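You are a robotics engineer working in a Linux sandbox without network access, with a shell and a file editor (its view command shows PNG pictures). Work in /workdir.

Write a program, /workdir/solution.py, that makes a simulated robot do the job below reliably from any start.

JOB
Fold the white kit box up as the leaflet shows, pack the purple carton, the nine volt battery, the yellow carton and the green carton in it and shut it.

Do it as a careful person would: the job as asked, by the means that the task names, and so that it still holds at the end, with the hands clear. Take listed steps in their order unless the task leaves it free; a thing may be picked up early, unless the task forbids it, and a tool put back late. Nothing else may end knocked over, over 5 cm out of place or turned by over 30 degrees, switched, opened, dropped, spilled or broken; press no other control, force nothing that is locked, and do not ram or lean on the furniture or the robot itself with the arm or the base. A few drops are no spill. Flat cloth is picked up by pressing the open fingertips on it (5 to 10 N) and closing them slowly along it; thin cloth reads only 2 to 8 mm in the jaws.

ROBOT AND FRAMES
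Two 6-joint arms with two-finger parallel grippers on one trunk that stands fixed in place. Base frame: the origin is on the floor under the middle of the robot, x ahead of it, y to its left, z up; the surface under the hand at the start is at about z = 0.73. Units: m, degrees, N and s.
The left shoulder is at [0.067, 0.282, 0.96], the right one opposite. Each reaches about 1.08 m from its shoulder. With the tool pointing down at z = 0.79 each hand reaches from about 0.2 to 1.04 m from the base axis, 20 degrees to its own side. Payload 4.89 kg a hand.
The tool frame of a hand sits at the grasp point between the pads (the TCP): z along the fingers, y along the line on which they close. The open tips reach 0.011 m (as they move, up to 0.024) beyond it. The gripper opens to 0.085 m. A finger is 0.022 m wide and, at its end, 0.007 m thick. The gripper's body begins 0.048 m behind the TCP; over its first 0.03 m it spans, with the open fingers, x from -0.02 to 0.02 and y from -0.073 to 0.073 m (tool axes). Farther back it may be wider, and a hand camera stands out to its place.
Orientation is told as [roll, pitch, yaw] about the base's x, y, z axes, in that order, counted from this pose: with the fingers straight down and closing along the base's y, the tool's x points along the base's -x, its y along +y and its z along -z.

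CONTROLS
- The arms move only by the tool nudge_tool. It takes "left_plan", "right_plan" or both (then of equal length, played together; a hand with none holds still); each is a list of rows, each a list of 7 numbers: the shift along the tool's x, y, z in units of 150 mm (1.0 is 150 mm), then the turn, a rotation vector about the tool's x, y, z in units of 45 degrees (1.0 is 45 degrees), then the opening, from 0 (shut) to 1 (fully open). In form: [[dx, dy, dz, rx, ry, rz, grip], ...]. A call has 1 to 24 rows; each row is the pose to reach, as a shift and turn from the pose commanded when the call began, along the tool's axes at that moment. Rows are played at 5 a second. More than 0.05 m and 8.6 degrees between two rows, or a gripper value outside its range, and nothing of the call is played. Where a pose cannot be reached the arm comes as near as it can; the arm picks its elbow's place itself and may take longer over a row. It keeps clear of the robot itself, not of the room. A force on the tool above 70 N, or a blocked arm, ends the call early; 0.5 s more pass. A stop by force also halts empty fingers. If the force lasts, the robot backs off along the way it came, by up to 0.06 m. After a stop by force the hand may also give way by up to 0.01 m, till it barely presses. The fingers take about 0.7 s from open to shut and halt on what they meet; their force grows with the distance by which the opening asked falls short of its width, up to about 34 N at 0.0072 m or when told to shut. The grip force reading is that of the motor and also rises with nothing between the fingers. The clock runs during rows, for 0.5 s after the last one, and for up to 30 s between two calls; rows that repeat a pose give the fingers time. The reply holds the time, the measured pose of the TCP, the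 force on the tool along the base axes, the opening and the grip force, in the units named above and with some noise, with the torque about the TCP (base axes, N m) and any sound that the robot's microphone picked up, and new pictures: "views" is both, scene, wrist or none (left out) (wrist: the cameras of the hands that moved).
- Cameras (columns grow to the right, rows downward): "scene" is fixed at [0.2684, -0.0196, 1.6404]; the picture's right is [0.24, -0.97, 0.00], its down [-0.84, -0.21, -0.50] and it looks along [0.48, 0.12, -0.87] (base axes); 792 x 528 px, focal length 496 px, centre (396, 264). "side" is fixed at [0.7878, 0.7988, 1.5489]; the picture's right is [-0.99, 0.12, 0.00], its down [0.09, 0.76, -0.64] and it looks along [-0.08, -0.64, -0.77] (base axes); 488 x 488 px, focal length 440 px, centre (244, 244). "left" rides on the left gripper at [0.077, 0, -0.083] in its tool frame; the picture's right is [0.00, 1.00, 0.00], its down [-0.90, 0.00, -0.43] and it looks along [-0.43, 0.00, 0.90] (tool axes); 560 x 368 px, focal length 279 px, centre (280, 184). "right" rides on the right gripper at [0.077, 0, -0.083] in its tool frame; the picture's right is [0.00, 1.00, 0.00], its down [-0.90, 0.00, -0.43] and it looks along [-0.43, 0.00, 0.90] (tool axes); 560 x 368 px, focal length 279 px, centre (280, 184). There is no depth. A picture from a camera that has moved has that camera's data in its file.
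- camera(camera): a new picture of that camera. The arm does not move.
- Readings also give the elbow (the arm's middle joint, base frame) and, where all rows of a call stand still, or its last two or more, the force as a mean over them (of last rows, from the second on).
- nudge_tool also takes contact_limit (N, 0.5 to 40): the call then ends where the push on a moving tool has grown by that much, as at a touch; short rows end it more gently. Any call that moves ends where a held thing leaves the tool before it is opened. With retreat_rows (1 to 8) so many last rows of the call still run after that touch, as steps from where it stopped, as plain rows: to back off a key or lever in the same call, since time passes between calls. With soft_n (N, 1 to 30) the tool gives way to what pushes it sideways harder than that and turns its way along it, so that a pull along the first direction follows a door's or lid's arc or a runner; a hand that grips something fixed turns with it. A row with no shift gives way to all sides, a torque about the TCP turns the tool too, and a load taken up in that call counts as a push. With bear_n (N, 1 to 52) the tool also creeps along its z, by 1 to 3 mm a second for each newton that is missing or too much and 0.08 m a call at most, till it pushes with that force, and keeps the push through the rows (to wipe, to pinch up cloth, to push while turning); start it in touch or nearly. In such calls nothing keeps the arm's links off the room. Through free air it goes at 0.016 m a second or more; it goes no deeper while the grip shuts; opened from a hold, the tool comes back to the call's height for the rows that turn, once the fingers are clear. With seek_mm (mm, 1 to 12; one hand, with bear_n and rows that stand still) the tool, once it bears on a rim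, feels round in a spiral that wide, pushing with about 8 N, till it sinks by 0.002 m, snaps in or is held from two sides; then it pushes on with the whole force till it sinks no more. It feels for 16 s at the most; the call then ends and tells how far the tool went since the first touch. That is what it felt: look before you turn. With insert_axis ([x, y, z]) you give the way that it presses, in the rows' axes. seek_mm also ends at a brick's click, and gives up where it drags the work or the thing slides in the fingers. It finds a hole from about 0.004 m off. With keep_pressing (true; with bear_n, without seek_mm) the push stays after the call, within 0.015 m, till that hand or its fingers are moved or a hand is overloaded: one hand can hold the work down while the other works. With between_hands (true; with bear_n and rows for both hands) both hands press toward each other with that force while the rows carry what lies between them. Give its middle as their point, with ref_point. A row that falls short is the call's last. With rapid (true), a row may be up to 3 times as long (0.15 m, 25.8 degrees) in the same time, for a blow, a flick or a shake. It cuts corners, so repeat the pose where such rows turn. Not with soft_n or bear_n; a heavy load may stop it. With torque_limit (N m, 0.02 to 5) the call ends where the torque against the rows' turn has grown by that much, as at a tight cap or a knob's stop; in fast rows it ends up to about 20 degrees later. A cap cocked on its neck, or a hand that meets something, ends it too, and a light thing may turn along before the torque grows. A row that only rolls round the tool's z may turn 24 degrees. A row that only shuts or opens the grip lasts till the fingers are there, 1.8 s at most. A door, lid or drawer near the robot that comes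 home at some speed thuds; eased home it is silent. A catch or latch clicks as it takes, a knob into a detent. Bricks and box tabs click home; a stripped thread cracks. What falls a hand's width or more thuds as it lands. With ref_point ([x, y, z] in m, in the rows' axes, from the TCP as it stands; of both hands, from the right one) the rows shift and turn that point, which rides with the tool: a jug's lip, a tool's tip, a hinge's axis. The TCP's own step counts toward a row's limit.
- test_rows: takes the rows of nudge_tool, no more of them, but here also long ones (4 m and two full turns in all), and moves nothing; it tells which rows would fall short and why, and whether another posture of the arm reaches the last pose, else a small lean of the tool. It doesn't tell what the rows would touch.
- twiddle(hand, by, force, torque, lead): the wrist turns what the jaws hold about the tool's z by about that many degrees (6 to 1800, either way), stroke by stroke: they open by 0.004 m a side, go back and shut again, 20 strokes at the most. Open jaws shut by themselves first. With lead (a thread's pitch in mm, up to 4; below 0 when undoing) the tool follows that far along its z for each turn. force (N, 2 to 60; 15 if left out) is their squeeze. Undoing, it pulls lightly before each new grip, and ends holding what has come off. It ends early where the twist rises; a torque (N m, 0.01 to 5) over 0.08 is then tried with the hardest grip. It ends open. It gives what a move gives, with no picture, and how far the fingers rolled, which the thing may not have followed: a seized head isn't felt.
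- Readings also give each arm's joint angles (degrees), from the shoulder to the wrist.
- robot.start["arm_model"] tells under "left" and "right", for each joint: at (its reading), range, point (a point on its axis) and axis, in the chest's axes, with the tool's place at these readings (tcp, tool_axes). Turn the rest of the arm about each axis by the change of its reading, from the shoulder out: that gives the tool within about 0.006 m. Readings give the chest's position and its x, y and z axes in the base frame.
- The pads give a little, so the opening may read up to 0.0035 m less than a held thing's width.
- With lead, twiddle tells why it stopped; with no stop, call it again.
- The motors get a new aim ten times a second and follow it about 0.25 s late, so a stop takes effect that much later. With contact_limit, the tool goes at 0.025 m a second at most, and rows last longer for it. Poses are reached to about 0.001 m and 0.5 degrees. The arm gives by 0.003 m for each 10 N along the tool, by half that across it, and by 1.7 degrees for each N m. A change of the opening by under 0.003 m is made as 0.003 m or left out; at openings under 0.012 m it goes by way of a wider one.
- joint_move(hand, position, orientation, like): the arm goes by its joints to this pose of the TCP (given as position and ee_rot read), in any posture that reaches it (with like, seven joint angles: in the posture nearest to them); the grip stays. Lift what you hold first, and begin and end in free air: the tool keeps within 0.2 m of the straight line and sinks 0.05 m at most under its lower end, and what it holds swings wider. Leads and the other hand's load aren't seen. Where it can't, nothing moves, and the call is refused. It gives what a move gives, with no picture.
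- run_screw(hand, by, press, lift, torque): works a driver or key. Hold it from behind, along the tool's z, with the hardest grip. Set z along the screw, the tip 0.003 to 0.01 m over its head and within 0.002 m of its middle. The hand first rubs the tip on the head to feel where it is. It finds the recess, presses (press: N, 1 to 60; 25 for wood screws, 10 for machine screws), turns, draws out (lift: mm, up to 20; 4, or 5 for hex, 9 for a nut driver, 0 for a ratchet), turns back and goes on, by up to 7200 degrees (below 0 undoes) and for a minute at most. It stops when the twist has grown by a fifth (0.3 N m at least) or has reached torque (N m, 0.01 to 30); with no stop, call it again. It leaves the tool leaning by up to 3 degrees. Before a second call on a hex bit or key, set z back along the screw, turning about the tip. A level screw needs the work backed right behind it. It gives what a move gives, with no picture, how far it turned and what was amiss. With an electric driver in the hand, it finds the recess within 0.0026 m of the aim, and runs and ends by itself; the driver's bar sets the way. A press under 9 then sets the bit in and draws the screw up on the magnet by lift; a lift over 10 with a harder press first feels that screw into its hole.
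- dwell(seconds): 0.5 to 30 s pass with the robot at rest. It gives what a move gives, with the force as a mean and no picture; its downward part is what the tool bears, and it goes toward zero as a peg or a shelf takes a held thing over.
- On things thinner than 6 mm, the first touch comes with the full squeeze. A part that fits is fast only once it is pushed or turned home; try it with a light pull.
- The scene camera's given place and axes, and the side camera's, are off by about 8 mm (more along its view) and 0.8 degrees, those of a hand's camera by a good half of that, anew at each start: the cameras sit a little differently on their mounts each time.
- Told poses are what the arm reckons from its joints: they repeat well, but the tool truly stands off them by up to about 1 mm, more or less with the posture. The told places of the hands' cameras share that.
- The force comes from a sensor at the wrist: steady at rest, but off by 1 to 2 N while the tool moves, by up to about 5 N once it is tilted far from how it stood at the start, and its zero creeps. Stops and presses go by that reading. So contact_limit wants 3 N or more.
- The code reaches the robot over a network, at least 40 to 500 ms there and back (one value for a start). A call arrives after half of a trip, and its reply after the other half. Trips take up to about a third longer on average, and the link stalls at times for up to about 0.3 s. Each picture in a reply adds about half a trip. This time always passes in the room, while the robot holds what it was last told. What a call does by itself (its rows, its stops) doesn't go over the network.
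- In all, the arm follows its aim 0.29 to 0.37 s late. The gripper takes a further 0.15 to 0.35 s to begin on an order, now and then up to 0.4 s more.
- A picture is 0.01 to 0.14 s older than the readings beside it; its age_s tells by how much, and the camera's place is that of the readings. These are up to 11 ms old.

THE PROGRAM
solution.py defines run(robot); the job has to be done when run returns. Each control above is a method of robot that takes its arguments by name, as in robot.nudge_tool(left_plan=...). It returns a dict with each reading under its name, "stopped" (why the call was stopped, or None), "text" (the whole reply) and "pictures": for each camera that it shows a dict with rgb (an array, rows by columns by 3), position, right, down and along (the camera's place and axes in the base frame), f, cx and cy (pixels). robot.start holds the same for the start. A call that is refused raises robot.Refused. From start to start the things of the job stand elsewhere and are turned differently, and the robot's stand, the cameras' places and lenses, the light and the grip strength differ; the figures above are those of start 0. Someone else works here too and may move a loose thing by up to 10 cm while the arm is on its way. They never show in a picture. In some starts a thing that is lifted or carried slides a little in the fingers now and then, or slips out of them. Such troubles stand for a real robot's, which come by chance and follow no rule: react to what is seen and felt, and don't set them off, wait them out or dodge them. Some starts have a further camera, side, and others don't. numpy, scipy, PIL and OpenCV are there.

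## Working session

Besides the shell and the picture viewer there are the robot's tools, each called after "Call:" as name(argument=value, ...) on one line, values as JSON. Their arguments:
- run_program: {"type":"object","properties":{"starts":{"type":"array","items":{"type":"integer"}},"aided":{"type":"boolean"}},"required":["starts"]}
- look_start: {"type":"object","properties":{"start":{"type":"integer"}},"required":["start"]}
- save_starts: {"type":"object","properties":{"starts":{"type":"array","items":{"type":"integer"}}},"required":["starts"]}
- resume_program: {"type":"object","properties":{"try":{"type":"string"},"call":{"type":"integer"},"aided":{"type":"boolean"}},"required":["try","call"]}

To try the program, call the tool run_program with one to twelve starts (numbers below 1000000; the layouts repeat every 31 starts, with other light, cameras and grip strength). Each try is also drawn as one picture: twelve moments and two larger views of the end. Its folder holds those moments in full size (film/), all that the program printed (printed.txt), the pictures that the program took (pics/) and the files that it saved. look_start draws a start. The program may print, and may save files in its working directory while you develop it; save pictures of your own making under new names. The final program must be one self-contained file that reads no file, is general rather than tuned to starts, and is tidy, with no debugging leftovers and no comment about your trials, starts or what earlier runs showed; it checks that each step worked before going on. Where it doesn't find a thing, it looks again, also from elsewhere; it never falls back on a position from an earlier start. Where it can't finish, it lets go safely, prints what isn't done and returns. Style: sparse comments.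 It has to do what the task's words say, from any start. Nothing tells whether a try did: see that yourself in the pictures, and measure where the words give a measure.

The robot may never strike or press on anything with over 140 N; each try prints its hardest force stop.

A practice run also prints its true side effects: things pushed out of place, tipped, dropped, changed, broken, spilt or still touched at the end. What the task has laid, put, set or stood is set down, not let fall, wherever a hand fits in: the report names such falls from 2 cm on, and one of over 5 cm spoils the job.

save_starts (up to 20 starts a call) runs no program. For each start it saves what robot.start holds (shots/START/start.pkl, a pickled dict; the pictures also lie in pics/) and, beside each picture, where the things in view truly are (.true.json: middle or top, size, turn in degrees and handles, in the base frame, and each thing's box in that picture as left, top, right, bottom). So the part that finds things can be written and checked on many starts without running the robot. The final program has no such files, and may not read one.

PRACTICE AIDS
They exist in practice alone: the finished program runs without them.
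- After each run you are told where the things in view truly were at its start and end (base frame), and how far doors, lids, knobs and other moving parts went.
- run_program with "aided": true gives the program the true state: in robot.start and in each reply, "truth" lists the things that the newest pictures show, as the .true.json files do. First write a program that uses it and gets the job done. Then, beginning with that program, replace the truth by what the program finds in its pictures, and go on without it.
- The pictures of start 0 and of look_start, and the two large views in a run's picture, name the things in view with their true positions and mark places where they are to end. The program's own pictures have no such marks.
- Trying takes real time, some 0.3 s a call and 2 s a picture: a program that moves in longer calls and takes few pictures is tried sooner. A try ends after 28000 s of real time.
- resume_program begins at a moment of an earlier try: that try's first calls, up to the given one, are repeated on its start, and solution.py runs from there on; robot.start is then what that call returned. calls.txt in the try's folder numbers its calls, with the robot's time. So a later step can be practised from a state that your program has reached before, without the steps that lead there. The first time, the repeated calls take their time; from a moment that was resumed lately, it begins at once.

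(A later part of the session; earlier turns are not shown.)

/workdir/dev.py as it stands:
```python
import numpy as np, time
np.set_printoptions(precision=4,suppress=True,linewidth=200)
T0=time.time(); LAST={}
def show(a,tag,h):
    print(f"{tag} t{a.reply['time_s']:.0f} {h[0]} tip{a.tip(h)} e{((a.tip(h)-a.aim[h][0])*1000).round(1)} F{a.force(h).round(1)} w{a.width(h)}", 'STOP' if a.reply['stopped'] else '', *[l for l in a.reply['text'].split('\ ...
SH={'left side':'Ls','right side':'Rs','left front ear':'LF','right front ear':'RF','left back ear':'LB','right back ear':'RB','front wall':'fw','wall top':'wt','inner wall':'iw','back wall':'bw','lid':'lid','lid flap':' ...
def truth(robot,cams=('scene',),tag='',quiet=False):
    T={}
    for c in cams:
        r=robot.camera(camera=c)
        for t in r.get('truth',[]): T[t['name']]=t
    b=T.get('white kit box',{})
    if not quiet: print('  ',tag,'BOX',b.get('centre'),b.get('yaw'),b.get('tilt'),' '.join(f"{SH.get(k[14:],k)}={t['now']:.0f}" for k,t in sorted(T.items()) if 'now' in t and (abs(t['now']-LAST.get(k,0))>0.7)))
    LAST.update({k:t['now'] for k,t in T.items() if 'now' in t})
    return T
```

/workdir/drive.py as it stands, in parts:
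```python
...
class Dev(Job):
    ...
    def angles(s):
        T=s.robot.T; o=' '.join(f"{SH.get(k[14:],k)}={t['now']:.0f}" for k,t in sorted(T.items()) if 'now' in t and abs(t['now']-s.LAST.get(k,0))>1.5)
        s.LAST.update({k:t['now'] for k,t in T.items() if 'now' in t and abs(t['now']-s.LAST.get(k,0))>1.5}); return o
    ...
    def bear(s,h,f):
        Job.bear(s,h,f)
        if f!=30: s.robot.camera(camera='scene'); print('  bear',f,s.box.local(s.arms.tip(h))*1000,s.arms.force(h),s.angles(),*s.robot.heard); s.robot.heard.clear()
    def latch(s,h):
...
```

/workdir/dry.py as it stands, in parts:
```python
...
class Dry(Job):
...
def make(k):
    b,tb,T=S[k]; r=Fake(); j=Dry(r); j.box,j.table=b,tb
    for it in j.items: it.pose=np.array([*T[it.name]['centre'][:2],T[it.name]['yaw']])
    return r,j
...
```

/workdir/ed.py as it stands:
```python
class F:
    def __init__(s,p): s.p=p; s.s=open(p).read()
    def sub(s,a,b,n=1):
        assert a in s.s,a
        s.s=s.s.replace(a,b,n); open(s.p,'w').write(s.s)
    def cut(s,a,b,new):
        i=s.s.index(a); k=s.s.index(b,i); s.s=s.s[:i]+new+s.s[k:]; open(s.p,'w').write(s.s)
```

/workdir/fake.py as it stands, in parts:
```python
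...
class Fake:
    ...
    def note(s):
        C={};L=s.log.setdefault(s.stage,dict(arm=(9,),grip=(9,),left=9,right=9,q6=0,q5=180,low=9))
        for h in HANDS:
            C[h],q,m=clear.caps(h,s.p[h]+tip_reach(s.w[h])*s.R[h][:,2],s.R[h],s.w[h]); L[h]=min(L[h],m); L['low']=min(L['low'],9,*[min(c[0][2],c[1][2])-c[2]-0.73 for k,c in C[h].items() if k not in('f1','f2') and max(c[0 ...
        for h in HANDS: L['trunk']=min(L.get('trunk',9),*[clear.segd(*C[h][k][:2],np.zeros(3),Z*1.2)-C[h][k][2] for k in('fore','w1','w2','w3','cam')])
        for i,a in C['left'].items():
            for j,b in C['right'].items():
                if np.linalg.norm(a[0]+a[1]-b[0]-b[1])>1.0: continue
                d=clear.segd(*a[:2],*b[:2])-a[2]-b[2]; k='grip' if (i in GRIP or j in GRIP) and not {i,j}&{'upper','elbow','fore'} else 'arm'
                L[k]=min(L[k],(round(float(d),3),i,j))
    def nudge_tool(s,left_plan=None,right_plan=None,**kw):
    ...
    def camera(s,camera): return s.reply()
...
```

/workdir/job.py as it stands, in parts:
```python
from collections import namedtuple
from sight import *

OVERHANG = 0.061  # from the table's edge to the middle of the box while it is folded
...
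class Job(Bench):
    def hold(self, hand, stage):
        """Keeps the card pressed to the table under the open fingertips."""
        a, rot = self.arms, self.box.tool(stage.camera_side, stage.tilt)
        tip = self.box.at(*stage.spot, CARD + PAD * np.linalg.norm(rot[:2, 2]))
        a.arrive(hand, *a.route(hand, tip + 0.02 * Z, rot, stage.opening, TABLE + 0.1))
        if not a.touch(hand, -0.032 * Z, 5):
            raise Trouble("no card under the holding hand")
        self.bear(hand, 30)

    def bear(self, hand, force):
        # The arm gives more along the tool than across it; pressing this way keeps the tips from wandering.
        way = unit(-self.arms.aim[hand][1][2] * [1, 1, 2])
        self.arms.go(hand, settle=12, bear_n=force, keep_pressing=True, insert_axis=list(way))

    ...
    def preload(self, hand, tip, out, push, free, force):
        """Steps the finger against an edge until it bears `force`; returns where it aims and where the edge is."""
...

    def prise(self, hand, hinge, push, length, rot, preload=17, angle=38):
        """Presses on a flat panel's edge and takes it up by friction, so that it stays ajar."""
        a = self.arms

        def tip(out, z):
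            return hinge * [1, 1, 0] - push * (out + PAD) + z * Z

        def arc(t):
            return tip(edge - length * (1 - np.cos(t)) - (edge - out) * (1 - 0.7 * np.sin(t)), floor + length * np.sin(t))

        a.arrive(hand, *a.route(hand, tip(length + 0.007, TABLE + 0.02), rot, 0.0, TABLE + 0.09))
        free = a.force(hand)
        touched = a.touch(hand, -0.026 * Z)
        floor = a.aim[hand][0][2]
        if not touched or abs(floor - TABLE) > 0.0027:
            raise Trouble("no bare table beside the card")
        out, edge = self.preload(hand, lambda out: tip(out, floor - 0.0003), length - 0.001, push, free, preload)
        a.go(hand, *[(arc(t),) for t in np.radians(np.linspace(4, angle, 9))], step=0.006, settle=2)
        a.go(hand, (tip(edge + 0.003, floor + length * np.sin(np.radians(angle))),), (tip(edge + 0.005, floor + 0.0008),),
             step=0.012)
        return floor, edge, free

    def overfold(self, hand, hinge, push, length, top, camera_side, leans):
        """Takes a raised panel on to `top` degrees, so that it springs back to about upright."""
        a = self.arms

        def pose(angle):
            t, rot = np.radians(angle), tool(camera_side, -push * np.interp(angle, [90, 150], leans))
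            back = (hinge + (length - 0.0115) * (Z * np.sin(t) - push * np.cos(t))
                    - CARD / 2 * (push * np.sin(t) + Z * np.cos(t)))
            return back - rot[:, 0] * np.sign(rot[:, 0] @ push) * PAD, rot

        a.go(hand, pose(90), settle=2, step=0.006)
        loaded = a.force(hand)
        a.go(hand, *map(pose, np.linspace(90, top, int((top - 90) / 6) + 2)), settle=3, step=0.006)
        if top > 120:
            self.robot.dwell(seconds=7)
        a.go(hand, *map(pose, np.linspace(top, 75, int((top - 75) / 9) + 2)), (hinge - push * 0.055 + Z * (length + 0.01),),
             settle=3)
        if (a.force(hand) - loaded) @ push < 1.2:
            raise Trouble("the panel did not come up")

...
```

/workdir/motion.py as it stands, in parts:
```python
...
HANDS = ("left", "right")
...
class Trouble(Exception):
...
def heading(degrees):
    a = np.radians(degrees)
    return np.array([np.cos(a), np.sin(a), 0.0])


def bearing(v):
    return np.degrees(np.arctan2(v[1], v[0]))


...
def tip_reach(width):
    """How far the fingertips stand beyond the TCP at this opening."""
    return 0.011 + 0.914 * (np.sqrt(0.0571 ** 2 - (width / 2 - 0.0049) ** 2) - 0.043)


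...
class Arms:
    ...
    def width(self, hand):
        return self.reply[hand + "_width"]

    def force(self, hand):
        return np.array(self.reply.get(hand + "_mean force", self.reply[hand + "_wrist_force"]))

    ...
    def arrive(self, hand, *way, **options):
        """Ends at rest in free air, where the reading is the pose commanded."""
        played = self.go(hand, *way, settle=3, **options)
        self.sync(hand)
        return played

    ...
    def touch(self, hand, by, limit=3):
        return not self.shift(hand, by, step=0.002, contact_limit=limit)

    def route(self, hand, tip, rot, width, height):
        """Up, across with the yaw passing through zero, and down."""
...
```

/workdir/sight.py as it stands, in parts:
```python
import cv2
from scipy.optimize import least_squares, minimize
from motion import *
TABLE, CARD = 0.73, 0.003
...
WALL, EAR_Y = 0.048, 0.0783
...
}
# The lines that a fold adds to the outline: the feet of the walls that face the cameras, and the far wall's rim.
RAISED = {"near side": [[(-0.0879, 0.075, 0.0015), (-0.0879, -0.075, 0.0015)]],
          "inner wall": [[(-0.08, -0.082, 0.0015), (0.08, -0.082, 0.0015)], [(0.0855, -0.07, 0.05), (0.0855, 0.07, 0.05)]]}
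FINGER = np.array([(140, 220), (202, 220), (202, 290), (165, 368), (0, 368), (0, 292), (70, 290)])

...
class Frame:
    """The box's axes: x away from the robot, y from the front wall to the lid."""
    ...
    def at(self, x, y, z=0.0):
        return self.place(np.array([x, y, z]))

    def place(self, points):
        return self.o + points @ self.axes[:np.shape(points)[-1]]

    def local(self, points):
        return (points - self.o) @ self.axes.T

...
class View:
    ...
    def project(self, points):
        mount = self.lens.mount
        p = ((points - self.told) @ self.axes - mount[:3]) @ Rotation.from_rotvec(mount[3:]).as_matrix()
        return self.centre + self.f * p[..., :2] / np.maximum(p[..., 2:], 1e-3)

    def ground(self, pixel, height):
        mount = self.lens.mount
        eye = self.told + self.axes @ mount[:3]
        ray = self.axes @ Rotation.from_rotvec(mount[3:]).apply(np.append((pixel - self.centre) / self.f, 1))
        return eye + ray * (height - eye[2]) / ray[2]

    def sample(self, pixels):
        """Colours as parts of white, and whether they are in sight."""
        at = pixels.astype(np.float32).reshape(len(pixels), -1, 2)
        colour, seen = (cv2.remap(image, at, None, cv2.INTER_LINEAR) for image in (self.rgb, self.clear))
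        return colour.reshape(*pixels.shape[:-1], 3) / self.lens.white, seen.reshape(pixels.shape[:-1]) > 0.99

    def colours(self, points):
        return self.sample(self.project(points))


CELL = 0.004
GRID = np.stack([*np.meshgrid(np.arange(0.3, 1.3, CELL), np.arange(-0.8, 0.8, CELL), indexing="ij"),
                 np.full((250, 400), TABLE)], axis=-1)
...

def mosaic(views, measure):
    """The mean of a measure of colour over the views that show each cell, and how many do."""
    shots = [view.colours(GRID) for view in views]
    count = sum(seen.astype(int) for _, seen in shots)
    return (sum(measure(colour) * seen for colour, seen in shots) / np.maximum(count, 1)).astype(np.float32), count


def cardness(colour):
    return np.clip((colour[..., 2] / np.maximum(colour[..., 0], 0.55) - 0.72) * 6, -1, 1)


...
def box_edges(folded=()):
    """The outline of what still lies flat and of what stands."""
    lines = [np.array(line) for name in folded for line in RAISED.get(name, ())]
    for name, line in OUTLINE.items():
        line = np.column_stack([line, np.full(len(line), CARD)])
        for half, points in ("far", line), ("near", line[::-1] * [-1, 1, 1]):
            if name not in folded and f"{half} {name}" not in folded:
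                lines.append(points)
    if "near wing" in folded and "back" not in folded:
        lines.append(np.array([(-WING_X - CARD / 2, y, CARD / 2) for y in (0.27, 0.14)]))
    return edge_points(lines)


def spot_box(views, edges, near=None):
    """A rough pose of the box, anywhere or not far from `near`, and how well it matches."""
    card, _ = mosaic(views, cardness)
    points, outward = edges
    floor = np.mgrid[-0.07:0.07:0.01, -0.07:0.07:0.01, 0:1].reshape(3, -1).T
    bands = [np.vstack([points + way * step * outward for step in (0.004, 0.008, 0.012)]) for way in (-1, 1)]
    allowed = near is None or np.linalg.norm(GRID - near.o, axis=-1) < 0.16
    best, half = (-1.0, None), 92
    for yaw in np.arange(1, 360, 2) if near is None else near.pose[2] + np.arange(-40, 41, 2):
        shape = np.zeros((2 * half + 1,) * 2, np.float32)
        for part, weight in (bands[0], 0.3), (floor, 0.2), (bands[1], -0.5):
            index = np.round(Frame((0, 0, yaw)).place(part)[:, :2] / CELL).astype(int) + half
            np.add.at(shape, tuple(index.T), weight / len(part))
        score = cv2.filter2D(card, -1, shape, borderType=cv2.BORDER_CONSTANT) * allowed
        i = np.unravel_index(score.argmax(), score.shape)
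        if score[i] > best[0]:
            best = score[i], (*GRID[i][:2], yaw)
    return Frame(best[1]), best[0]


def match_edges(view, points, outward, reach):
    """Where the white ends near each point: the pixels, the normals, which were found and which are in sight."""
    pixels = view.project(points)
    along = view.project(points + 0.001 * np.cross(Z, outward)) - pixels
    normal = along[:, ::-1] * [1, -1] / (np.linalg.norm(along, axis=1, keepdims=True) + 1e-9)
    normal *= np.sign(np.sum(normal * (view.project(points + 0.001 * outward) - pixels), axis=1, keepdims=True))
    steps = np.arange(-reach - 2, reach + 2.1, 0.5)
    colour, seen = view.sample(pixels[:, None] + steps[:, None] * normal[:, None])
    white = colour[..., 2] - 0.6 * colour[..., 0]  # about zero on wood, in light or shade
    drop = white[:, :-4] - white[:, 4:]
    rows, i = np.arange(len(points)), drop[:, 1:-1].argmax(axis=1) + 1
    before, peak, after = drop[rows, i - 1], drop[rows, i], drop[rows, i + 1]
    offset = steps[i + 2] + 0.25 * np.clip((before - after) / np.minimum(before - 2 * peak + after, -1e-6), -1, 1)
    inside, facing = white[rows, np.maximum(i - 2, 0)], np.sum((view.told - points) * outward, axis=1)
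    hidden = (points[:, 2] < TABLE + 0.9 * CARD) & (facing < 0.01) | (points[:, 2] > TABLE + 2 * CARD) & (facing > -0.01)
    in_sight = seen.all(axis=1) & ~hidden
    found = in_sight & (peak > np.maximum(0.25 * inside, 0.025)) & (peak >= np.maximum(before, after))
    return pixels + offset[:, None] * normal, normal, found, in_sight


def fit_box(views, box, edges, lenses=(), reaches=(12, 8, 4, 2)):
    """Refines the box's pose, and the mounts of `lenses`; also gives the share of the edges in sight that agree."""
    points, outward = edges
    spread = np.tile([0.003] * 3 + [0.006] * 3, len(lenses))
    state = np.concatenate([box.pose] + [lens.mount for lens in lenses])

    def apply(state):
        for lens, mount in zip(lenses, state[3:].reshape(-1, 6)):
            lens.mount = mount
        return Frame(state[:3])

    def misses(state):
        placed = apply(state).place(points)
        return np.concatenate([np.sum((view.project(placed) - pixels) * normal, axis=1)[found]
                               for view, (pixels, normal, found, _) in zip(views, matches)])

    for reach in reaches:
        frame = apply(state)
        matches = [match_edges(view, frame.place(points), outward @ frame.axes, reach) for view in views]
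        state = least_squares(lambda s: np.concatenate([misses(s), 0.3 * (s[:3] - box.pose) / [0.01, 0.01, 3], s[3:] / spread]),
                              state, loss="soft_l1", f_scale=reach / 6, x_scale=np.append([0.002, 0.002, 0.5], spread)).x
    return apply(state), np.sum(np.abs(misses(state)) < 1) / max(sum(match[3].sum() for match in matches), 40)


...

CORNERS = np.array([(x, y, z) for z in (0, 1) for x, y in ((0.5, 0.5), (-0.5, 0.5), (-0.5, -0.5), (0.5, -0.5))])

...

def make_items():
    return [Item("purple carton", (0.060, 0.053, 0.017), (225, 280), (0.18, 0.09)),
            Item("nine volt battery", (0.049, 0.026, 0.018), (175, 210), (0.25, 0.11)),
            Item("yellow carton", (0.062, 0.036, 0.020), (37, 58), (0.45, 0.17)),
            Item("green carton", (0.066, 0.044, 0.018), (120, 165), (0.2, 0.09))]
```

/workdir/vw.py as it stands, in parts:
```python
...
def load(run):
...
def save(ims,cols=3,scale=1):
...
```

```bash
cd /workdir; cat runs/052_start3/log.txt
```

```text
[798.4 118.7 758. ] [14.6  0.1 -1.2] [605.3 117.1 749.3] [-7.1 -1.2 28.5] 0.0747 {'left side': 5.0, 'right front ear': -1.0, 'left back ear': 0.6} None
[798.3 118.8 759.9] [14.3 -0.1 -1.5] [605.2 117.1 749.3] [-7.7 -1.6 28.9] 0.0747 {'left side': 7.1, 'right front ear': -1.0, 'left back ear': 0.6} None
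[798.  118.6 761.4] [14.5 -0.1 -1.8] [605.2 117.1 749.3] [-7.7 -1.5 29.1] 0.0753 {'left side': 8.9, 'right front ear': -1.0, 'left back ear': 0.6} None
[797.6 118.8 762.4] [14.5  0.  -1.7] [605.1 117.1 749.3] [-7.7 -1.9 29. ] 0.0753 {'left side': 10.5, 'right front ear': -1.0, 'left back ear': 0.6} None
[797.4 118.7 763.7] [14.4  0.2 -2.1] [605.  117.2 749.3] [-8.5 -1.5 29. ] 0.0753 {'left side': 11.7, 'right front ear': -1.0, 'left back ear': 0.6} None
[797.1 118.9 766.1] [14.5  0.1 -1.5] [605.  117.2 749.4] [-8.5 -1.9 29.2] 0.0753 {'left side': 11.9, 'right front ear': -1.0, 'left back ear': 0.6} None
[796.9 118.8 767.2] [14.6 -0.1 -1.5] [604.9 117.2 749.4] [-8.9 -1.6 29.3] 0.0753 {'left side': 11.9, 'right front ear': -1.0, 'left back ear': 0.6} None
[796.7 118.8 769.8] [14.7  0.2 -1.5] [604.8 117.2 749.5] [-8.7 -1.8 29.9] 0.0753 {'left side': 11.9, 'right front ear': -1.0, 'left back ear': 0.6} None
[796.4 118.8 771.2] [14.7  0.5 -1.7] [604.9 117.3 749.6] [-9.1 -1.6 29.5] 0.0753 {'left side': 11.9, 'right front ear': -1.0, 'left back ear': 0.6} None
[796.4 118.9 772.8] [14.6  0.3 -1.5] [604.8 117.3 749.6] [-9.4 -1.7 29.5] 0.0753 {'left side': 11.9, 'right front ear': -1.0, 'left back ear': 0.6} None
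[796.1 119.1 774.4] [14.4  0.3 -1.2] [604.8 117.4 749.7] [-9.6 -1.6 29.8] 0.0753 {'left side': 11.9, 'right front ear': -1.0, 'left back ear': 0.6} None
[795.4 118.7 777.2] [16.6  0.5 -0.9] [604.7 117.4 749.7] [-10.   -1.7  30.4] 0.0756 {'left side': 14.1, 'right front ear': -1.0, 'left back ear': 0.6} None
[790.1 118.8 775.2] [ 0.5 -0.3 -0.5] [605.1 117.3 749.2] [-8.6 -1.3 28.9] 0.0753 {'right front ear': -1.0} None
[789.3 118.6 776.6] [ 0.5 -0.1 -0.2] [605.1 117.3 749.2] [-8.1 -0.9 28.8] 0.0753 {'right front ear': -1.0} None
[789.  118.4 778.3] [ 0.4 -0.1 -0.1] [605.2 117.3 749.2] [-8.1 -1.2 28.5] 0.0753 {'right front ear': -1.0} None
[788.2 118.2 780.6] [ 0.6  0.2 -0.3] [605.3 117.3 749.3] [-7.9 -1.2 28.7] 0.0747 {'right front ear': -1.0} None
[787.4 118.2 782.2] [ 0.4  0.3 -0.4] [605.4 117.3 749.3] [-7.4 -1.  28.3] 0.0747 {'right front ear': -1.0} None
[786.4 118.4 783.2] [ 0.3  0.3 -0.4] [605.2 117.4 749.5] [-7.4 -1.  28.6] 0.0747 {'right front ear': -1.0} None
```

```bash
cd /workdir; python - <<'E'
from ed import F
f=F('job.py')
f.cut('    def prise(self','    def overfold(','''    def prise(self, hand, hinge, push, length, rot):
        """Presses on a flat panel's edge, takes it up by friction and eases it back, so that it stays ajar."""
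        a = self.arms

        def tip(out, z):
            return hinge * [1, 1, 0] - push * (out + PAD) + z * Z

        def arc(t):
            return tip(edge - length * (1 - np.cos(t)) - (edge - out) * np.cos(t), floor + length * np.sin(t) * 0.9)

        a.arrive(hand, *a.route(hand, tip(length + 0.007, TABLE + 0.02), rot, 0.0, TABLE + 0.09))
        free = a.force(hand)
        touched = a.touch(hand, -0.026 * Z)
        floor = a.aim[hand][0][2]
        if not touched or abs(floor - TABLE) > 0.0027:
            raise Trouble("no bare table beside the card")
        out, edge = self.preload(hand, lambda out: tip(out, floor - 0.0003), length - 0.001, push, free, 22)
        a.go(hand, *[(arc(t),) for t in np.radians([4, 8, 12, 16, 20, 24, 28, 32, 32, 32, 27, 22, 17, 17])], step=0.006)
        a.go(hand, (tip(edge + 0.003, a.aim[hand][0][2] - 0.002),), (tip(edge + 0.005, floor + 0.0008),), step=0.003)
        return floor, edge, free

''')
f.sub("        self.bear(hand, 30)\n","        self.bear(hand, 36)\n")
E
cat > solution.py <<'E'
import sys,time,pickle; sys.path.insert(0,'/workdir')
import drive
from drive import *
def run(robot):
    class D(Dev):
        def prise(s,hand,*a):
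            go=s.arms.go; 
            def logged(h,*way,**o):
                if len(way)>=2 and h==hand and o.get('step',1)<0.01:
                    for i in range(0,len(way),2):
                        go(h,*way[i:i+2],**o); r=s.robot.last; print('   ',s.box.local(s.arms.tip(h))*1000,s.arms.force(h),s.arms.force(OTHER[h]),s.arms.width(OTHER[h]))
                    return True
                return go(h,*way,**o)
            s.arms.go=logged
            r=Dev.prise(s,hand,*a); s.arms.go=go
            s.robot.camera(camera='scene'); s.robot.camera(camera=hand); print('prised',s.angles())
            return r
    drive.run(robot,'/workdir/runs/050_start3/state2.pkl',until=3,cls=D)
E
sed -i 's/if f!=30: s.robot/if f in(40,25): s.robot/' drive.py; sed -n 1,30p runs/050_start3/log.txt | grep -E 'loc|pull'
```

```text
  #26 loc2 ag1.00 err[0.1 1. ] -0.2 off[177.1  65.3] -39.2 
  pull
  #36 loc2 ag0.99 err[0.1 0.4] 0.1 off[14.4 14.7] 2.1 
  pull
  #45 loc2 ag1.00 err[-0.4  0.6] -0.3 off[-4.1  2.5] 1.7 
  pull
  #54 loc2 ag0.94 err[-0.6  0.8] -0.4 off[4.1 1.2] 0.6 
  #58 loc1 ag0.92 err[-0.3  1.1] -0.4 off[4.7 0.9] 0.6 
  #69 loc2 ag1.00 err[-0.1  0.5] -0.2 off[5.6 0.6] 0.8 
  pull
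  #78 loc2 ag0.98 err[-0.7  0.8] 0.1 off[ 0.2 -0.7] 0.1 
  #82 loc1 ag0.92 err[-0.4  0.4] 0.1 off[ 0.9 -1.3] 0.1 
```

```bash
cd /workdir; sed -i 's/^        def prise(s,hand,\*a):/        def fold(s,n): s.box=s.home; Dev.fold(s,n)\n        def prise(s,hand,*a):/' solution.py; cat solution.py | head -8
```

```text
import sys,time,pickle; sys.path.insert(0,'/workdir')
import drive
from drive import *
def run(robot):
    class D(Dev):
        def fold(s,n): s.box=s.home; Dev.fold(s,n)
        def prise(s,hand,*a):
            go=s.arms.go; 
```

Call:
resume_program(try="050_start3", call=54, aided=true)

```text
start 3: the program ran to its end; ended at 196 s after 33 calls; force stops 0; side effects: none; picture: runs/053_start3/film.png
truly, at the start (base frame, m): white kit box middle [0.826, 0.022, 0.731], turned 141.0 degrees; purple carton middle [0.813, 0.401, 0.738], turned -69.0 degrees; white kit box inside top [0.825, 0.021, 0.733], turned 141.0 degrees; nine volt battery middle [0.74, 0.323, 0.739], turned 7.0 degrees; yellow carton middle [0.656, -0.321, 0.74], turned -145.0 degrees; green carton middle [0.833, -0.289, 0.739], turned -161.0 degrees; white kit box lid flap middle [0.635, -0.211, 0.731], turned to 0.0 degrees (shut 90.0, open 0.0); white kit box right lid wing middle [0.616, -0.076, 0.731], turned to 0.0 degrees (shut 90.0, open 0.0); white kit box lid middle [0.696, -0.137, 0.731], turned to 0.0 degrees (shut 90.0, open 0.0); white kit box right front ear middle [0.809, 0.176, 0.731], turned to -0.0 degrees (shut 90.0, open 0.0); white kit box right back ear middle [0.674, 0.011, 0.731], turned to 0.0 degrees (shut 90.0, open 0.0); white kit box right side middle [0.741, 0.093, 0.731], turned to 0.0 degrees (shut 90.0, open 0.0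); white kit box left lid wing middle [0.772, -0.203, 0.731], turned to 0.0 degrees (shut 90.0, open 0.0); white kit box back wall middle [0.76, -0.059, 0.731], turned to -0.0 degrees (shut 90.0, open 0.0)
truly, at the end (base frame, m): white kit box middle [0.655, 0.087, 0.732], turned -179.0 degrees; purple carton middle [0.813, 0.401, 0.738], turned -69.0 degrees; white kit box inside top [0.655, 0.085, 0.733], turned -179.0 degrees; nine volt battery middle [0.74, 0.323, 0.739], turned 7.0 degrees; yellow carton middle [0.656, -0.321, 0.74], turned -145.0 degrees; green carton middle [0.833, -0.289, 0.739], turned -161.0 degrees; white kit box right side middle [0.545, 0.085, 0.731], turned to -0.0 degrees (shut 90.0, open 0.0); white kit box front wall middle [0.654, 0.193, 0.732], turned to 0.0 degrees (shut 90.0, open 0.0); white kit box right front ear middle [0.543, 0.193, 0.731], turned to -1.0 degrees (shut 90.0, open 0.0); white kit box wall top middle [0.653, 0.22, 0.732], turned to -0.0 degrees (shut 90.0, open 0.0); white kit box left side middle [0.74, 0.088, 0.756], turned to 93.6 degrees (shut 90.0, open 0.0); white kit box inner wall middle [0.653, 0.247, 0.732], turned to 0.0 degrees (shut 90.0, open 0.0); white kit box back wall middle [0.657, -0.019, 0.732], turned to -0.0 degrees (shut 90.0, open 0.0); white kit box right back ear middle [0.547, -0.02, 0.732], turned to 0.0 degrees (shut 90.0, open 0.0); white kit box left front ear middle [0.757, 0.19, 0.757], turned to -39.3 degrees (shut 90.0, open 0.0); white kit box left back ear middle [0.759, -0.01, 0.756], turned to -39.3 degrees (shut 90.0, open 0.0)
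truly, parts that move: white kit box lid flap turns from 90 (shut) to 0 (open) degrees: 0 at the start, 0 to 0 on the way, 0 at the end; white kit box right lid wing turns from 90 (shut) to 0 (open) degrees: 0 at the start, 0 to 0 on the way, 0 at the end; white kit box lid turns from 90 (shut) to 0 (open) degrees: 0 at the start, 0 to 0 on the way, 0 at the end; white kit box right front ear turns from 90 (shut) to 0 (open) degrees: -0 at the start, -1 to -0 on the way, -1 at the end; white kit box right back ear turns from 90 (shut) to 0 (open) degrees: 0 at the start, 0 to 0 on the way, 0 at the end; white kit box right side turns from 90 (shut) to 0 (open) degrees: 0 at the start, 0 to 0 on the way, -0 at the end; white kit box left lid wing turns from 90 (shut) to 0 (open) degrees: 0 at the start, 0 to 0 on the way, -0 at the end; white kit box back wall turns from 90 (shut) to 0 (open) degrees: -0 at the start, -0 to 0.1 on the way, -0 at the end
ended at step 2 True
```

```bash
cd /workdir; cat runs/053_start3/log.txt
```

```text
  #25 loc2 ag0.99 err[-0.5  0.5] -0.4 off[4.  1.5] 0.6 
  #29 loc1 ag0.93 err[-0.1  1.2] -0.4 off[4.6 0.8] 0.6 
  preload out40.5 edge48.2
    [144.9 -30.8   8. ] [20.8  0.2 -0.8] [-10.5  -1.6  34.4] 0.0759
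    [143.6 -30.7  13.9] [21.1  0.1  0. ] [-10.5  -1.8  34.2] 0.0759
    [141.2 -30.8  21.1] [18.2  0.2  2.6] [-10.7  -1.8  34.6] 0.0759
    [137.9 -30.6  27. ] [16.3  0.8  4.2] [-10.3  -1.7  34. ] 0.0759
    [137.8 -30.5  27.1] [16.1  1.   4.3] [-10.8  -1.9  34.1] 0.0759
    [141.  -30.8  21.2] [15.3  0.4  4.3] [-10.7  -1.7  34.6] 0.0759
    [142.5 -30.8  16.9] [17.6  0.3  4.6] [-11.   -1.8  34.1] 0.0759
    [150.8 -30.4   0.8] [ 0.2 -0.5 -0.1] [-10.1  -2.3  34.1] 0.0759
prised Ls=14
  preload out43.1 edge46.7
[2] fold the far side ok call 56 t196 F36 LB=-39 LF=-39 Ls=94
```

```bash
cd /workdir; python - <<'E'
from ed import F
f=F('fake.py')
f.sub("L[k]=min(L[k],(round(float(d),3),i,j))","L[k]=min(L[k],(round(float(d),3),i,j,*([(s.job.box.local(s.p[h]+tip_reach(s.w[h])*s.R[h][:,2])*1000).round().astype(int).tolist() for h in HANDS] if k=='arm' else [])))")
f=F('dry.py'); f.sub("j=Dry(r);","j=Dry(r); r.job=j;")
E
python dry.py "(0,20,8,17,25,29)" all 2>&1 | awk '/^---/{print substr($0,1,70)} /arm\(0\.0[0-6]|arm\(-/{print}' | cut -c1-190
```

```text
--- start 0 home [ 0.61   0.113 45.   ] lid [ 0.546  0.05  45.   ] in 
the front ears arm(0.047, 'w2', 'w2', [0, 150, -1], [-56, -51, 16]) grip(0.092, 'blk', 'link') reach L0.067 R0.140 q6 134 q5 71 low 0.056 trunk 0.212
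 the back ears arm(0.059, 'w2', 'w2', [63, 45, 16], [0, -150, -1]) grip(0.09, 'link', 'blk') reach L0.067 R0.299 q6 134 q5 71 low 0.081 trunk 0.212
the front wall arm(0.019, 'upper', 'w3', [0, 22, 0], [-116, -139, 122]) grip(0.102, 'link', 'link') reach L0.067 R0.197 q6 159 q5 41 low 0.044 trunk 0.169
the inner wall arm(0.033, 'w2', 'w2', [55, -77, 61], [-35, -78, 26]) grip(0.024, 'link', 'blk') reach L0.067 R0.221 q6 134 q5 68 low 0.044 trunk 0.212
--- start 20 home [ 7.5e-01  5.8e-02 -9.0e+01] lid [ 7.5e-01  5.8e-02 
 the near side arm(0.057, 'elbow', 'w3', [30, 0, -1], [-141, 0, 100]) grip(0.014, 'cam', 'blk') reach L0.024 R0.205 q6 81 q5 64 low 0.047 trunk 0.310
e inner crease arm(0.053, 'w2', 'w3', [0, -123, -1], [-102, -107, 90]) grip(0.031, 'link', 'f1') reach L0.187 R0.126 q6 98 q5 54 low -0.003 trunk 0.279
d the far wing arm(0.061, 'w2', 'w2', [-42, 220, 0], [92, 220, 30]) grip(0.019, 'blk', 'cam') reach L0.125 R0.052 q6 81 q5 64 low 0.050 trunk 0.353
 the near wing arm(0.042, 'w3', 'elbow', [-137, 220, 76], [30, 220, -1]) grip(0.019, 'blk', 'cam') reach L0.133 R0.058 q6 81 q5 62 low 0.051 trunk 0.302
--- start 8 home [ 6.98e-01 -6.90e-02  9.00e+01] lid [ 6.98e-01 -6.90e
 the near side arm(0.057, 'w3', 'elbow', [-141, 0, 100], [30, 0, -1]) grip(0.014, 'blk', 'cam') reach L0.235 R0.076 q6 81 q5 63 low 0.047 trunk 0.262
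d the far wing arm(0.061, 'w2', 'w2', [92, 220, 30], [-42, 220, 0]) grip(0.019, 'cam', 'blk') reach L0.098 R0.168 q6 81 q5 64 low 0.050 trunk 0.338
 the near wing arm(0.063, 'elbow', 'w3', [30, 220, -1], [-137, 220, 76]) grip(0.019, 'cam', 'blk') reach L0.104 R0.177 q6 81 q5 61 low 0.051 trunk 0.287
--- start 17 home [ 6.99e-01 -5.80e-02  9.00e+01] lid [ 6.99e-01 -5.80
 the near side arm(0.06, 'w3', 'elbow', [-141, 0, 100], [30, 0, -1]) grip(0.014, 'blk', 'cam') reach L0.243 R0.071 q6 83 q5 64 low 0.047 trunk 0.262
d the far wing arm(0.061, 'w2', 'w2', [92, 220, 30], [-42, 220, 0]) grip(0.019, 'cam', 'blk') reach L0.101 R0.159 q6 83 q5 64 low 0.050 trunk 0.336
 the near wing arm(0.062, 'elbow', 'w3', [30, 220, -1], [-137, 220, 76]) grip(0.019, 'cam', 'blk') reach L0.106 R0.168 q6 83 q5 61 low 0.051 trunk 0.284
--- start 25 home [ 6.49e-01 -6.00e-02  9.00e+01] lid [ 6.49e-01 -6.00
d the far wing arm(0.062, 'w2', 'w2', [92, 220, 30], [-42, 220, 0]) grip(0.019, 'cam', 'blk') reach L0.147 R0.192 q6 84 q5 64 low 0.065 trunk 0.322
--- start 29 home [ 6.49e-01 -4.80e-02  9.00e+01] lid [ 6.49e-01 -4.80
d the far wing arm(0.061, 'w2', 'w2', [92, 220, 30], [-42, 220, 0]) grip(0.019, 'cam', 'blk') reach L0.151 R0.183 q6 86 q5 64 low 0.065 trunk 0.318
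 the near wing arm(0.066, 'upper', 'w3', [30, 220, -1], [-145, 220, 75]) grip(0.019, 'cam', 'blk') reach L0.156 R0.192 q6 86 q5 59 low 0.051 trunk 0.250
```

```bash
cd /workdir; cp sight.py /tmp/sight_old.py; cp job.py /tmp/job_old.py; cat > /tmp/v.py <<'E'
import sys; sys.path.insert(0,'/workdir')
from vw import *
c=load('050_start21')
it=make_items()[2]
ims=[]
for n in (391,48,397):
    v=c[n]['view']; hsv=cv2.cvtColor(np.float32(v.rgb/v.lens.white),cv2.COLOR_RGB2HSV); print(v.lens.white)
    t=c[n]['T'][it.name]; p=v.project(np.array(t['centre'])).astype(int); sl=np.s_[p[1]-60:p[1]+60,p[0]-60:p[0]+60]
    im=np.uint8(c[n]['pic']['rgb'])[sl]
    H=np.uint8(np.clip((hsv[sl][...,0]-20)*5,0,255)); S=np.uint8(np.clip(hsv[sl][...,1]*400,0,255)); V=np.uint8(np.clip(hsv[sl][...,2]*180,0,255))
    m=cv2.inRange(hsv[sl],(37,0.17,0.08),(58,1,9))
    ims+=[im]+[np.dstack([x]*3) for x in (H,S,V,m)]
    print(np.round(hsv[p[1]-40:p[1]+41:10,p[0]-20],2).T)
save(ims,5,2.4)
E
python /tmp/v.py
```

```text
[178.95 181.98 174.45]
[[ 39.01  43.63  41.44  41.48  39.14 265.57  38.51  41.36  42.44]
 [  0.73   0.5    0.4    0.32   0.22   0.04   0.24   0.33   0.41]
 [  0.35   0.98   1.13   1.19   1.31   1.46   1.31   1.22   1.17]]
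[178.95 181.98 174.45]
[[42.29 31.79 33.69 40.93 42.39 43.21 43.53 44.61 45.47]
 [ 0.7   0.08  0.09  0.25  0.37  0.44  0.52  0.59  0.64]
 [ 0.35  1.36  1.39  1.15  1.06  1.06  1.13  1.1   1.09]]
[178.95 181.98 174.45]
[[ 40.48  43.88  41.65  41.17  38.1  273.03  38.48  40.35  42.18]
 [  0.73   0.47   0.38   0.29   0.18   0.04   0.25   0.33   0.42]
 [  0.32   0.98   1.09   1.17   1.34   1.44   1.27   1.17   1.12]]
```

View /tmp/a.png

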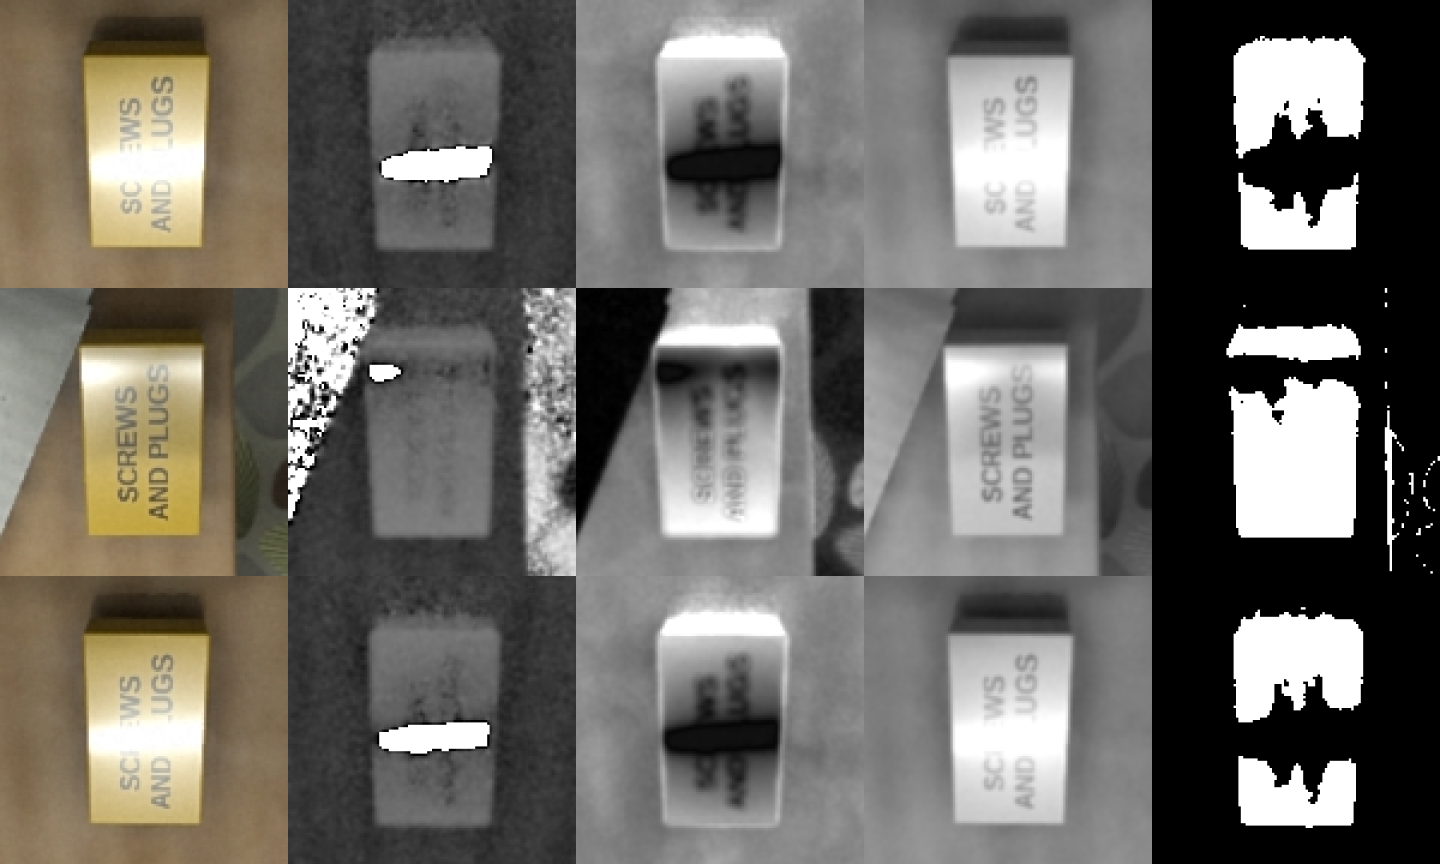

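```bash
cd /workdir; python - <<'E'
from ed import F
f=F('sight.py')
f.sub("import cv2\n","from itertools import combinations\n\nimport cv2\n")
f.cut("# The lines that a fold adds","FINGER =","""# The front and the sides of the latched tray, as seen from above.
RIM = [[(-0.082, -0.0828, 0.0495), (0.082, -0.0828, 0.0495)], [(0.0852, -0.08, 0.05), (0.0852, 0.075, 0.05)],
       [(-0.0852, 0.075, 0.05), (-0.0852, -0.08, 0.05)]]
""")
f.cut("def mosaic(","def cardness","""def mosaic(views, measure, height=0.0):
    \"\"\"The mean of a measure of colour over the views that show each cell, and how many do.\"\"\"
    shots = [view.colours(GRID + height * Z) for view in views]
    count = sum(seen.astype(int) for _, seen in shots)
    return (sum(measure(colour) * seen for colour, seen in shots) / np.maximum(count, 1)).astype(np.float32), count


""")
f.sub("    lines = [np.array(line) for name in folded for line in RAISED.get(name, ())]\n","    lines = [np.array(line) for line in RIM if \"inner wall\" in folded]\n")
f.cut("def spot_box(","def match_edges(","""def spot_box(views, edges, near=None):
    \"\"\"A rough pose of the box, anywhere or not far from `near`, and how well it matches.\"\"\"
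    points, outward = edges
    high = points[:, 2] > 2 * CARD
    floor = np.mgrid[-0.07:0.07:0.01, -0.07:0.07:0.01, 0:1].reshape(3, -1).T
    bands = [(points + way * step * outward, (0.1 - 0.4 * way) / 3 / len(points))
             for way in (-1, 1) for step in (0.004, 0.008, 0.012)]
    bands = [(band, weight - 0.2 / 3 / len(points)) for band, weight in bands]
    layers = [(0.0, [(floor, 0.2 / len(floor))] + [(band[~high], weight) for band, weight in bands]),
              (WALL, [(band[high], weight) for band, weight in bands])][:1 + high.any()]
    layers = [(mosaic(views, cardness, height)[0], parts) for height, parts in layers]
    allowed = near is None or np.linalg.norm(GRID - near.o, axis=-1) < 0.16
    best, half = (-1.0, None), 92
    for yaw in np.arange(1, 360, 2) if near is None else near.pose[2] + np.arange(-40, 41, 2):
        score = 0
        for card, parts in layers:
            shape = np.zeros((2 * half + 1,) * 2, np.float32)
            for part, weight in parts:
                index = np.round(Frame((0, 0, yaw)).place(part)[:, :2] / CELL).astype(int) + half
                np.add.at(shape, tuple(index.T), weight)
            score = score + cv2.filter2D(card, -1, shape, borderType=cv2.BORDER_CONSTANT) * allowed
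        i = np.unravel_index(score.argmax(), score.shape)
        if score[i] > best[0]:
            best = score[i], (*GRID[i][:2], yaw)
    return Frame(best[1]), best[0]


""")
f.sub("""    bands = [(points + way * step * outward, (0.1 - 0.4 * way) / 3 / len(points))
             for way in (-1, 1) for step in (0.004, 0.008, 0.012)]
    bands = [(band, weight - 0.2 / 3 / len(points)) for band, weight in bands]
""","""    bands = [(points + step * outward, (0.3 if step < 0 else -0.5) / 3 / len(points))
             for step in (-0.012, -0.008, -0.004, 0.004, 0.008, 0.012)]
""")
f.sub("""    inside, facing = white[rows, np.maximum(i - 2, 0)], np.sum((view.told - points) * outward, axis=1)
    hidden = (points[:, 2] < TABLE + 0.9 * CARD) & (facing < 0.01) | (points[:, 2] > TABLE + 2 * CARD) & (facing > -0.01)
    in_sight = seen.all(axis=1) & ~hidden
    found = in_sight & (peak > np.maximum(0.25 * inside, 0.025)) & (peak >= np.maximum(before, after))
""","""    inside, outside = white[rows, np.maximum(i - 2, 0)], white[rows, np.minimum(i + 6, len(steps) - 1)]
    low, high = points[:, 2] < TABLE + 0.9 * CARD, points[:, 2] > TABLE + 2 * CARD
    facing = np.sum((view.told - points) * outward, axis=1)
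    in_sight = seen.all(axis=1) & ~(low & (facing < 0.01) | high & (facing > -0.01))
    found = (in_sight & (peak > np.maximum(0.25 * inside, 0.025)) & (peak >= np.maximum(before, after))
             & ~(high & (outside > 0.45 * inside)))
""")
f.sub("""    return apply(state), np.sum(np.abs(misses(state)) < 1) / max(sum(match[3].sum() for match in matches), 40)
""","""    agreeing = np.vstack([outward[match[2]] for match in matches])[np.abs(misses(state)) < 1]
    both_ways = min(1.0, np.sum(agreeing[:, :2] ** 2, axis=0).min() / 12)
    return apply(state), both_ways * len(agreeing) / max(sum(match[3].sum() for match in matches), 40)
""")
i=f.s.index("CORNERS = "); k=f.s.index("def make_items")
f.cut("CORNERS = ","def make_items",'''CORNERS = np.array([(x, y, z) for z in (-0.5, 0.5) for x, y in ((0.5, 0.5), (-0.5, 0.5), (-0.5, -0.5), (0.5, -0.5))])
COMPASS = np.array([heading(angle)[:2] for angle in range(0, 360, 15)])
Pose = namedtuple("Pose", "centre axes")  # the axes are rows: along the length, the width and the thickness


class Item:
    def __init__(self, name, size, hues, saturations):
        self.name, self.size, self.hues, self.saturations = name, np.array(size), hues, saturations
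        self.pose = None

    @property
    def foot(self):
        return np.append(self.pose.centre[:2], TABLE)

    @property
    def base(self):
        return self.corners()[:, 2].min()

    @property
    def flat(self):
        return abs(self.pose.axes[2, 2]) > 0.999

    def corners(self, pose=None):
        centre, axes = pose or self.pose
        return centre + (CORNERS * self.size) @ axes

    def resting(self, x, y, yaw, base=TABLE, upright=2):
        """The pose on a level surface, with this one of its axes upright."""
        axes = np.insert([heading(yaw), heading(yaw + 90)], upright, Z, axis=0)
        return Pose(np.array([x, y, base + self.size[upright] / 2]), axes)

    def patches(self, view):
        """Outlines of what has the item's colour: without and with its shaded sides, and joined across glare."""
        hsv = cv2.cvtColor(np.float32(view.rgb / view.lens.white), cv2.COLOR_RGB2HSV)
        shaded = cv2.inRange(hsv, (0, 0, 0), (360, 1, 0.27)) & np.uint8(255 * view.clear)
        scale = view.f / (view.told[2] - TABLE)
        for saturation in self.saturations:
            mask = cv2.inRange(hsv, (self.hues[0], saturation, 0.08), (self.hues[1], 1, 9))
            mask = cv2.morphologyEx(cv2.medianBlur(mask, 3), cv2.MORPH_CLOSE, np.ones((5, 5)))
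            grown = mask.copy()
            for _ in range(int(0.011 * scale)):
                grown |= cv2.dilate(grown, np.ones((3, 3))) & shaded
            for image in [mask] + [grown] * int(grown.sum() > 1.02 * mask.sum()):
                parts = [part[:, 0] for part in cv2.findContours(image, cv2.RETR_EXTERNAL, cv2.CHAIN_APPROX_SIMPLE)[0]
                         if cv2.contourArea(part) > 80]
                pairs = [pair for pair in map(np.vstack, combinations(parts, 2)) if np.ptp(pair, axis=0).max() < 0.1 * scale]
                yield from (np.float32(cv2.convexHull(part)[:, 0]) for part in parts + pairs)

    def overlap(self, view, patch, pose):
        shape = cv2.convexHull(np.float32(view.project(self.corners(pose))))
        common = cv2.intersectConvexConvex(shape, patch)[0]
        return common / (cv2.contourArea(patch) + cv2.contourArea(shape) - common)

    def sightings(self, view, whole, base=TABLE, upright=2):
        """Resting poses at which the item would fill a patch of its colour, with how well it does."""
        for patch in self.patches(view):
            if whole and not view.sample(patch + 2 * np.sign(patch - patch.mean(axis=0)))[1].all():
                continue

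            def miss(place):
                return -self.overlap(view, patch, self.resting(*place, base, upright))

            middle = view.ground((patch.min(axis=0) + patch.max(axis=0)) / 2, base + self.size[upright] / 2)
            best = min((np.append(middle[:2], yaw) for yaw in range(0, 180, 10)), key=miss)
            for guess in (best, best + [0, 0, 90]) if miss(best) < -0.4 else ():
                simplex = guess + np.vstack([np.zeros(3), np.diag([0.003, 0.003, 6])])
                fit = minimize(miss, guess, method="Nelder-Mead", options={"initial_simplex": simplex, "maxfev": 90})
                yield -fit.fun, self.resting(*fit.x, base, upright)

    def lie(self, views):
        """The pose, however tilted, that best explains several views taken near the item, and how well it does."""
        patches, fits = [list(self.patches(view)) for view in views], []

        def closest(pose):
            return [max(((self.overlap(view, patch, pose), k) for k, patch in enumerate(found)), default=(0, 0))
                    for view, found in zip(views, patches)]

        for upright in range(3):
            for _, guess in sorted(self.sightings(views[0], False, TABLE + CARD, upright), key=lambda hit: -hit[0])[:2]:
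                if np.linalg.norm(guess.centre - self.pose.centre) > 0.2:
                    continue
                for tilt in np.array([(0, 0), (1, 0), (-1, 0), (0, 1), (0, -1)]) @ np.delete(guess.axes, upright, 0) * 0.45:
                    def posed(change):
                        return Pose(guess.centre + change[:3], Rotation.from_rotvec(change[3:]).apply(guess.axes))

                    def misses(change):
                        corners = self.corners(posed(change))
                        return np.concatenate([(view.project(corners) @ COMPASS.T).max(axis=0) - (patch @ COMPASS.T).max(axis=0)
                                               for view, patch in chosen] + [[1000 * min(0, corners[:, 2].min() - TABLE)]])

                    change = np.append(np.zeros(3), tilt)
                    for _ in range(2):
                        chosen = [(view, found[k]) for view, found, (match, k) in zip(views, patches, closest(posed(change)))
                                  if match > 0]
                        change = least_squares(misses, change, loss="soft_l1", x_scale=[0.002] * 3 + [0.1] * 3, max_nfev=12).x
                    fits.append(posed(change))
        fits += [self.resting(*pose.centre[:2], bearing(pose.axes[int(upright == 0)]), base, upright)
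                 for pose in fits for upright in [np.abs(pose.axes[:, 2]).argmax()] for base in (TABLE, TABLE + CARD)]
        scores = [np.mean([match for match, _ in closest(pose)]) + 0.03 * (np.abs(pose.axes[:, 2]).max() == 1) for pose in fits]
        return max(zip(scores, fits), key=lambda fit: fit[0], default=(0, None))

    def slide(self, view, pose, along):
        """How far from `pose` the held item sits between the pads."""
        fits = [(self.overlap(view, patch, Pose(pose.centre + by * along, pose.axes)), by)
                for patch in self.patches(view) for by in np.arange(-0.025, 0.0251, 0.001)]
        return max(fits + [(0.65, 0.0)])[1]


''')
f.sub("from itertools import combinations\n","from collections import namedtuple\nfrom itertools import combinations\n")
E
cat > t_item.py <<'E'
import sys,glob,time
from vw import *
items={i.name:i for i in make_items()}
for run in sys.argv[1:]:
    D=load(run); out={}
    for n,e in D.items():
        v=e['view']
        if v.told[2]-TABLE>0.24 or v.told[2]-TABLE<0.12: continue
        for name,it in items.items():
            t=e['T'].get(name)
            if not t or t.get('tilt',0)>3: continue
            c=np.array(t['centre']); p=v.project(c)
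            base=c[2]-it.size[2]/2
            if abs(p[0]-280)>40 or abs(p[1]-170)>70 or base>TABLE+0.005: continue
            hits=[h for h in it.sightings(v,False,TABLE+CARD*(base>TABLE+0.002)) if np.linalg.norm(h[1].centre-c)<0.1]
            m,pose=max(hits,key=lambda h:h[0],default=(0,None))
            out.setdefault(name[:4],[]).append(f"{m:.2f}"+(f"({n}:{np.linalg.norm((pose.centre-c)[:2])*1000:.0f})" if pose and (m<0.88 or np.linalg.norm((pose.centre-c)[:2])>0.003) else ''))
    print(run)
    for k,o in out.items(): print('  ',k,' '.join(o[:14]))
E
time python t_item.py 050_start{0,3,11,20,21,26}
```

```text
050_start0
   gree 0.93(28:4) 0.93(30:5) 0.95
050_start3
   purp 0.96 0.98 0.97 0.98 0.99
   nine 0.92 0.93 0.92 0.95(343:3) 0.91
   yell 0.93 0.95 0.93 0.95 0.96
   gree 0.91(388:3) 0.92(390:4) 0.93 0.92(394:5) 0.97
050_start11
   yell 0.97 0.97 0.97 0.97 0.97 0.96 0.97
   purp 0.96 0.96 0.95 0.98 0.96
   nine 0.90 0.86(338:2) 0.93 0.89 0.92
050_start20
   purp 0.96 0.95 0.95
   yell 0.94 0.96 0.97 0.95 0.96 0.95
050_start21
   purp 0.97 0.97 0.97 0.98 0.97 0.97 0.97 0.97
   yell 0.97 0.95 0.97 0.97 0.96 0.98 0.97 0.95 0.94 0.96 0.95 0.98 0.97 0.97
   nine 0.92 0.91 0.91 0.92 0.91 0.92 0.91 0.92 0.91 0.89
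050_start26
   nine 0.88(28:2) 0.88 0.87(45:3) 0.88 0.89 0.87(391:2) 0.90 0.96(409:5)
   yell 0.93 0.95 0.95 0.94 0.96 0.93 0.96 0.97(478:3) 0.96(486:3) 0.96 0.97 0.96 0.96 0.97
   purp 0.97 0.97 0.98 0.97
   gree 0.92(438:4) 0.91 0.91 0.91 0.92(453:3)
real	0m14.864s
user	0m13.426s
sys	0m1.583s
```

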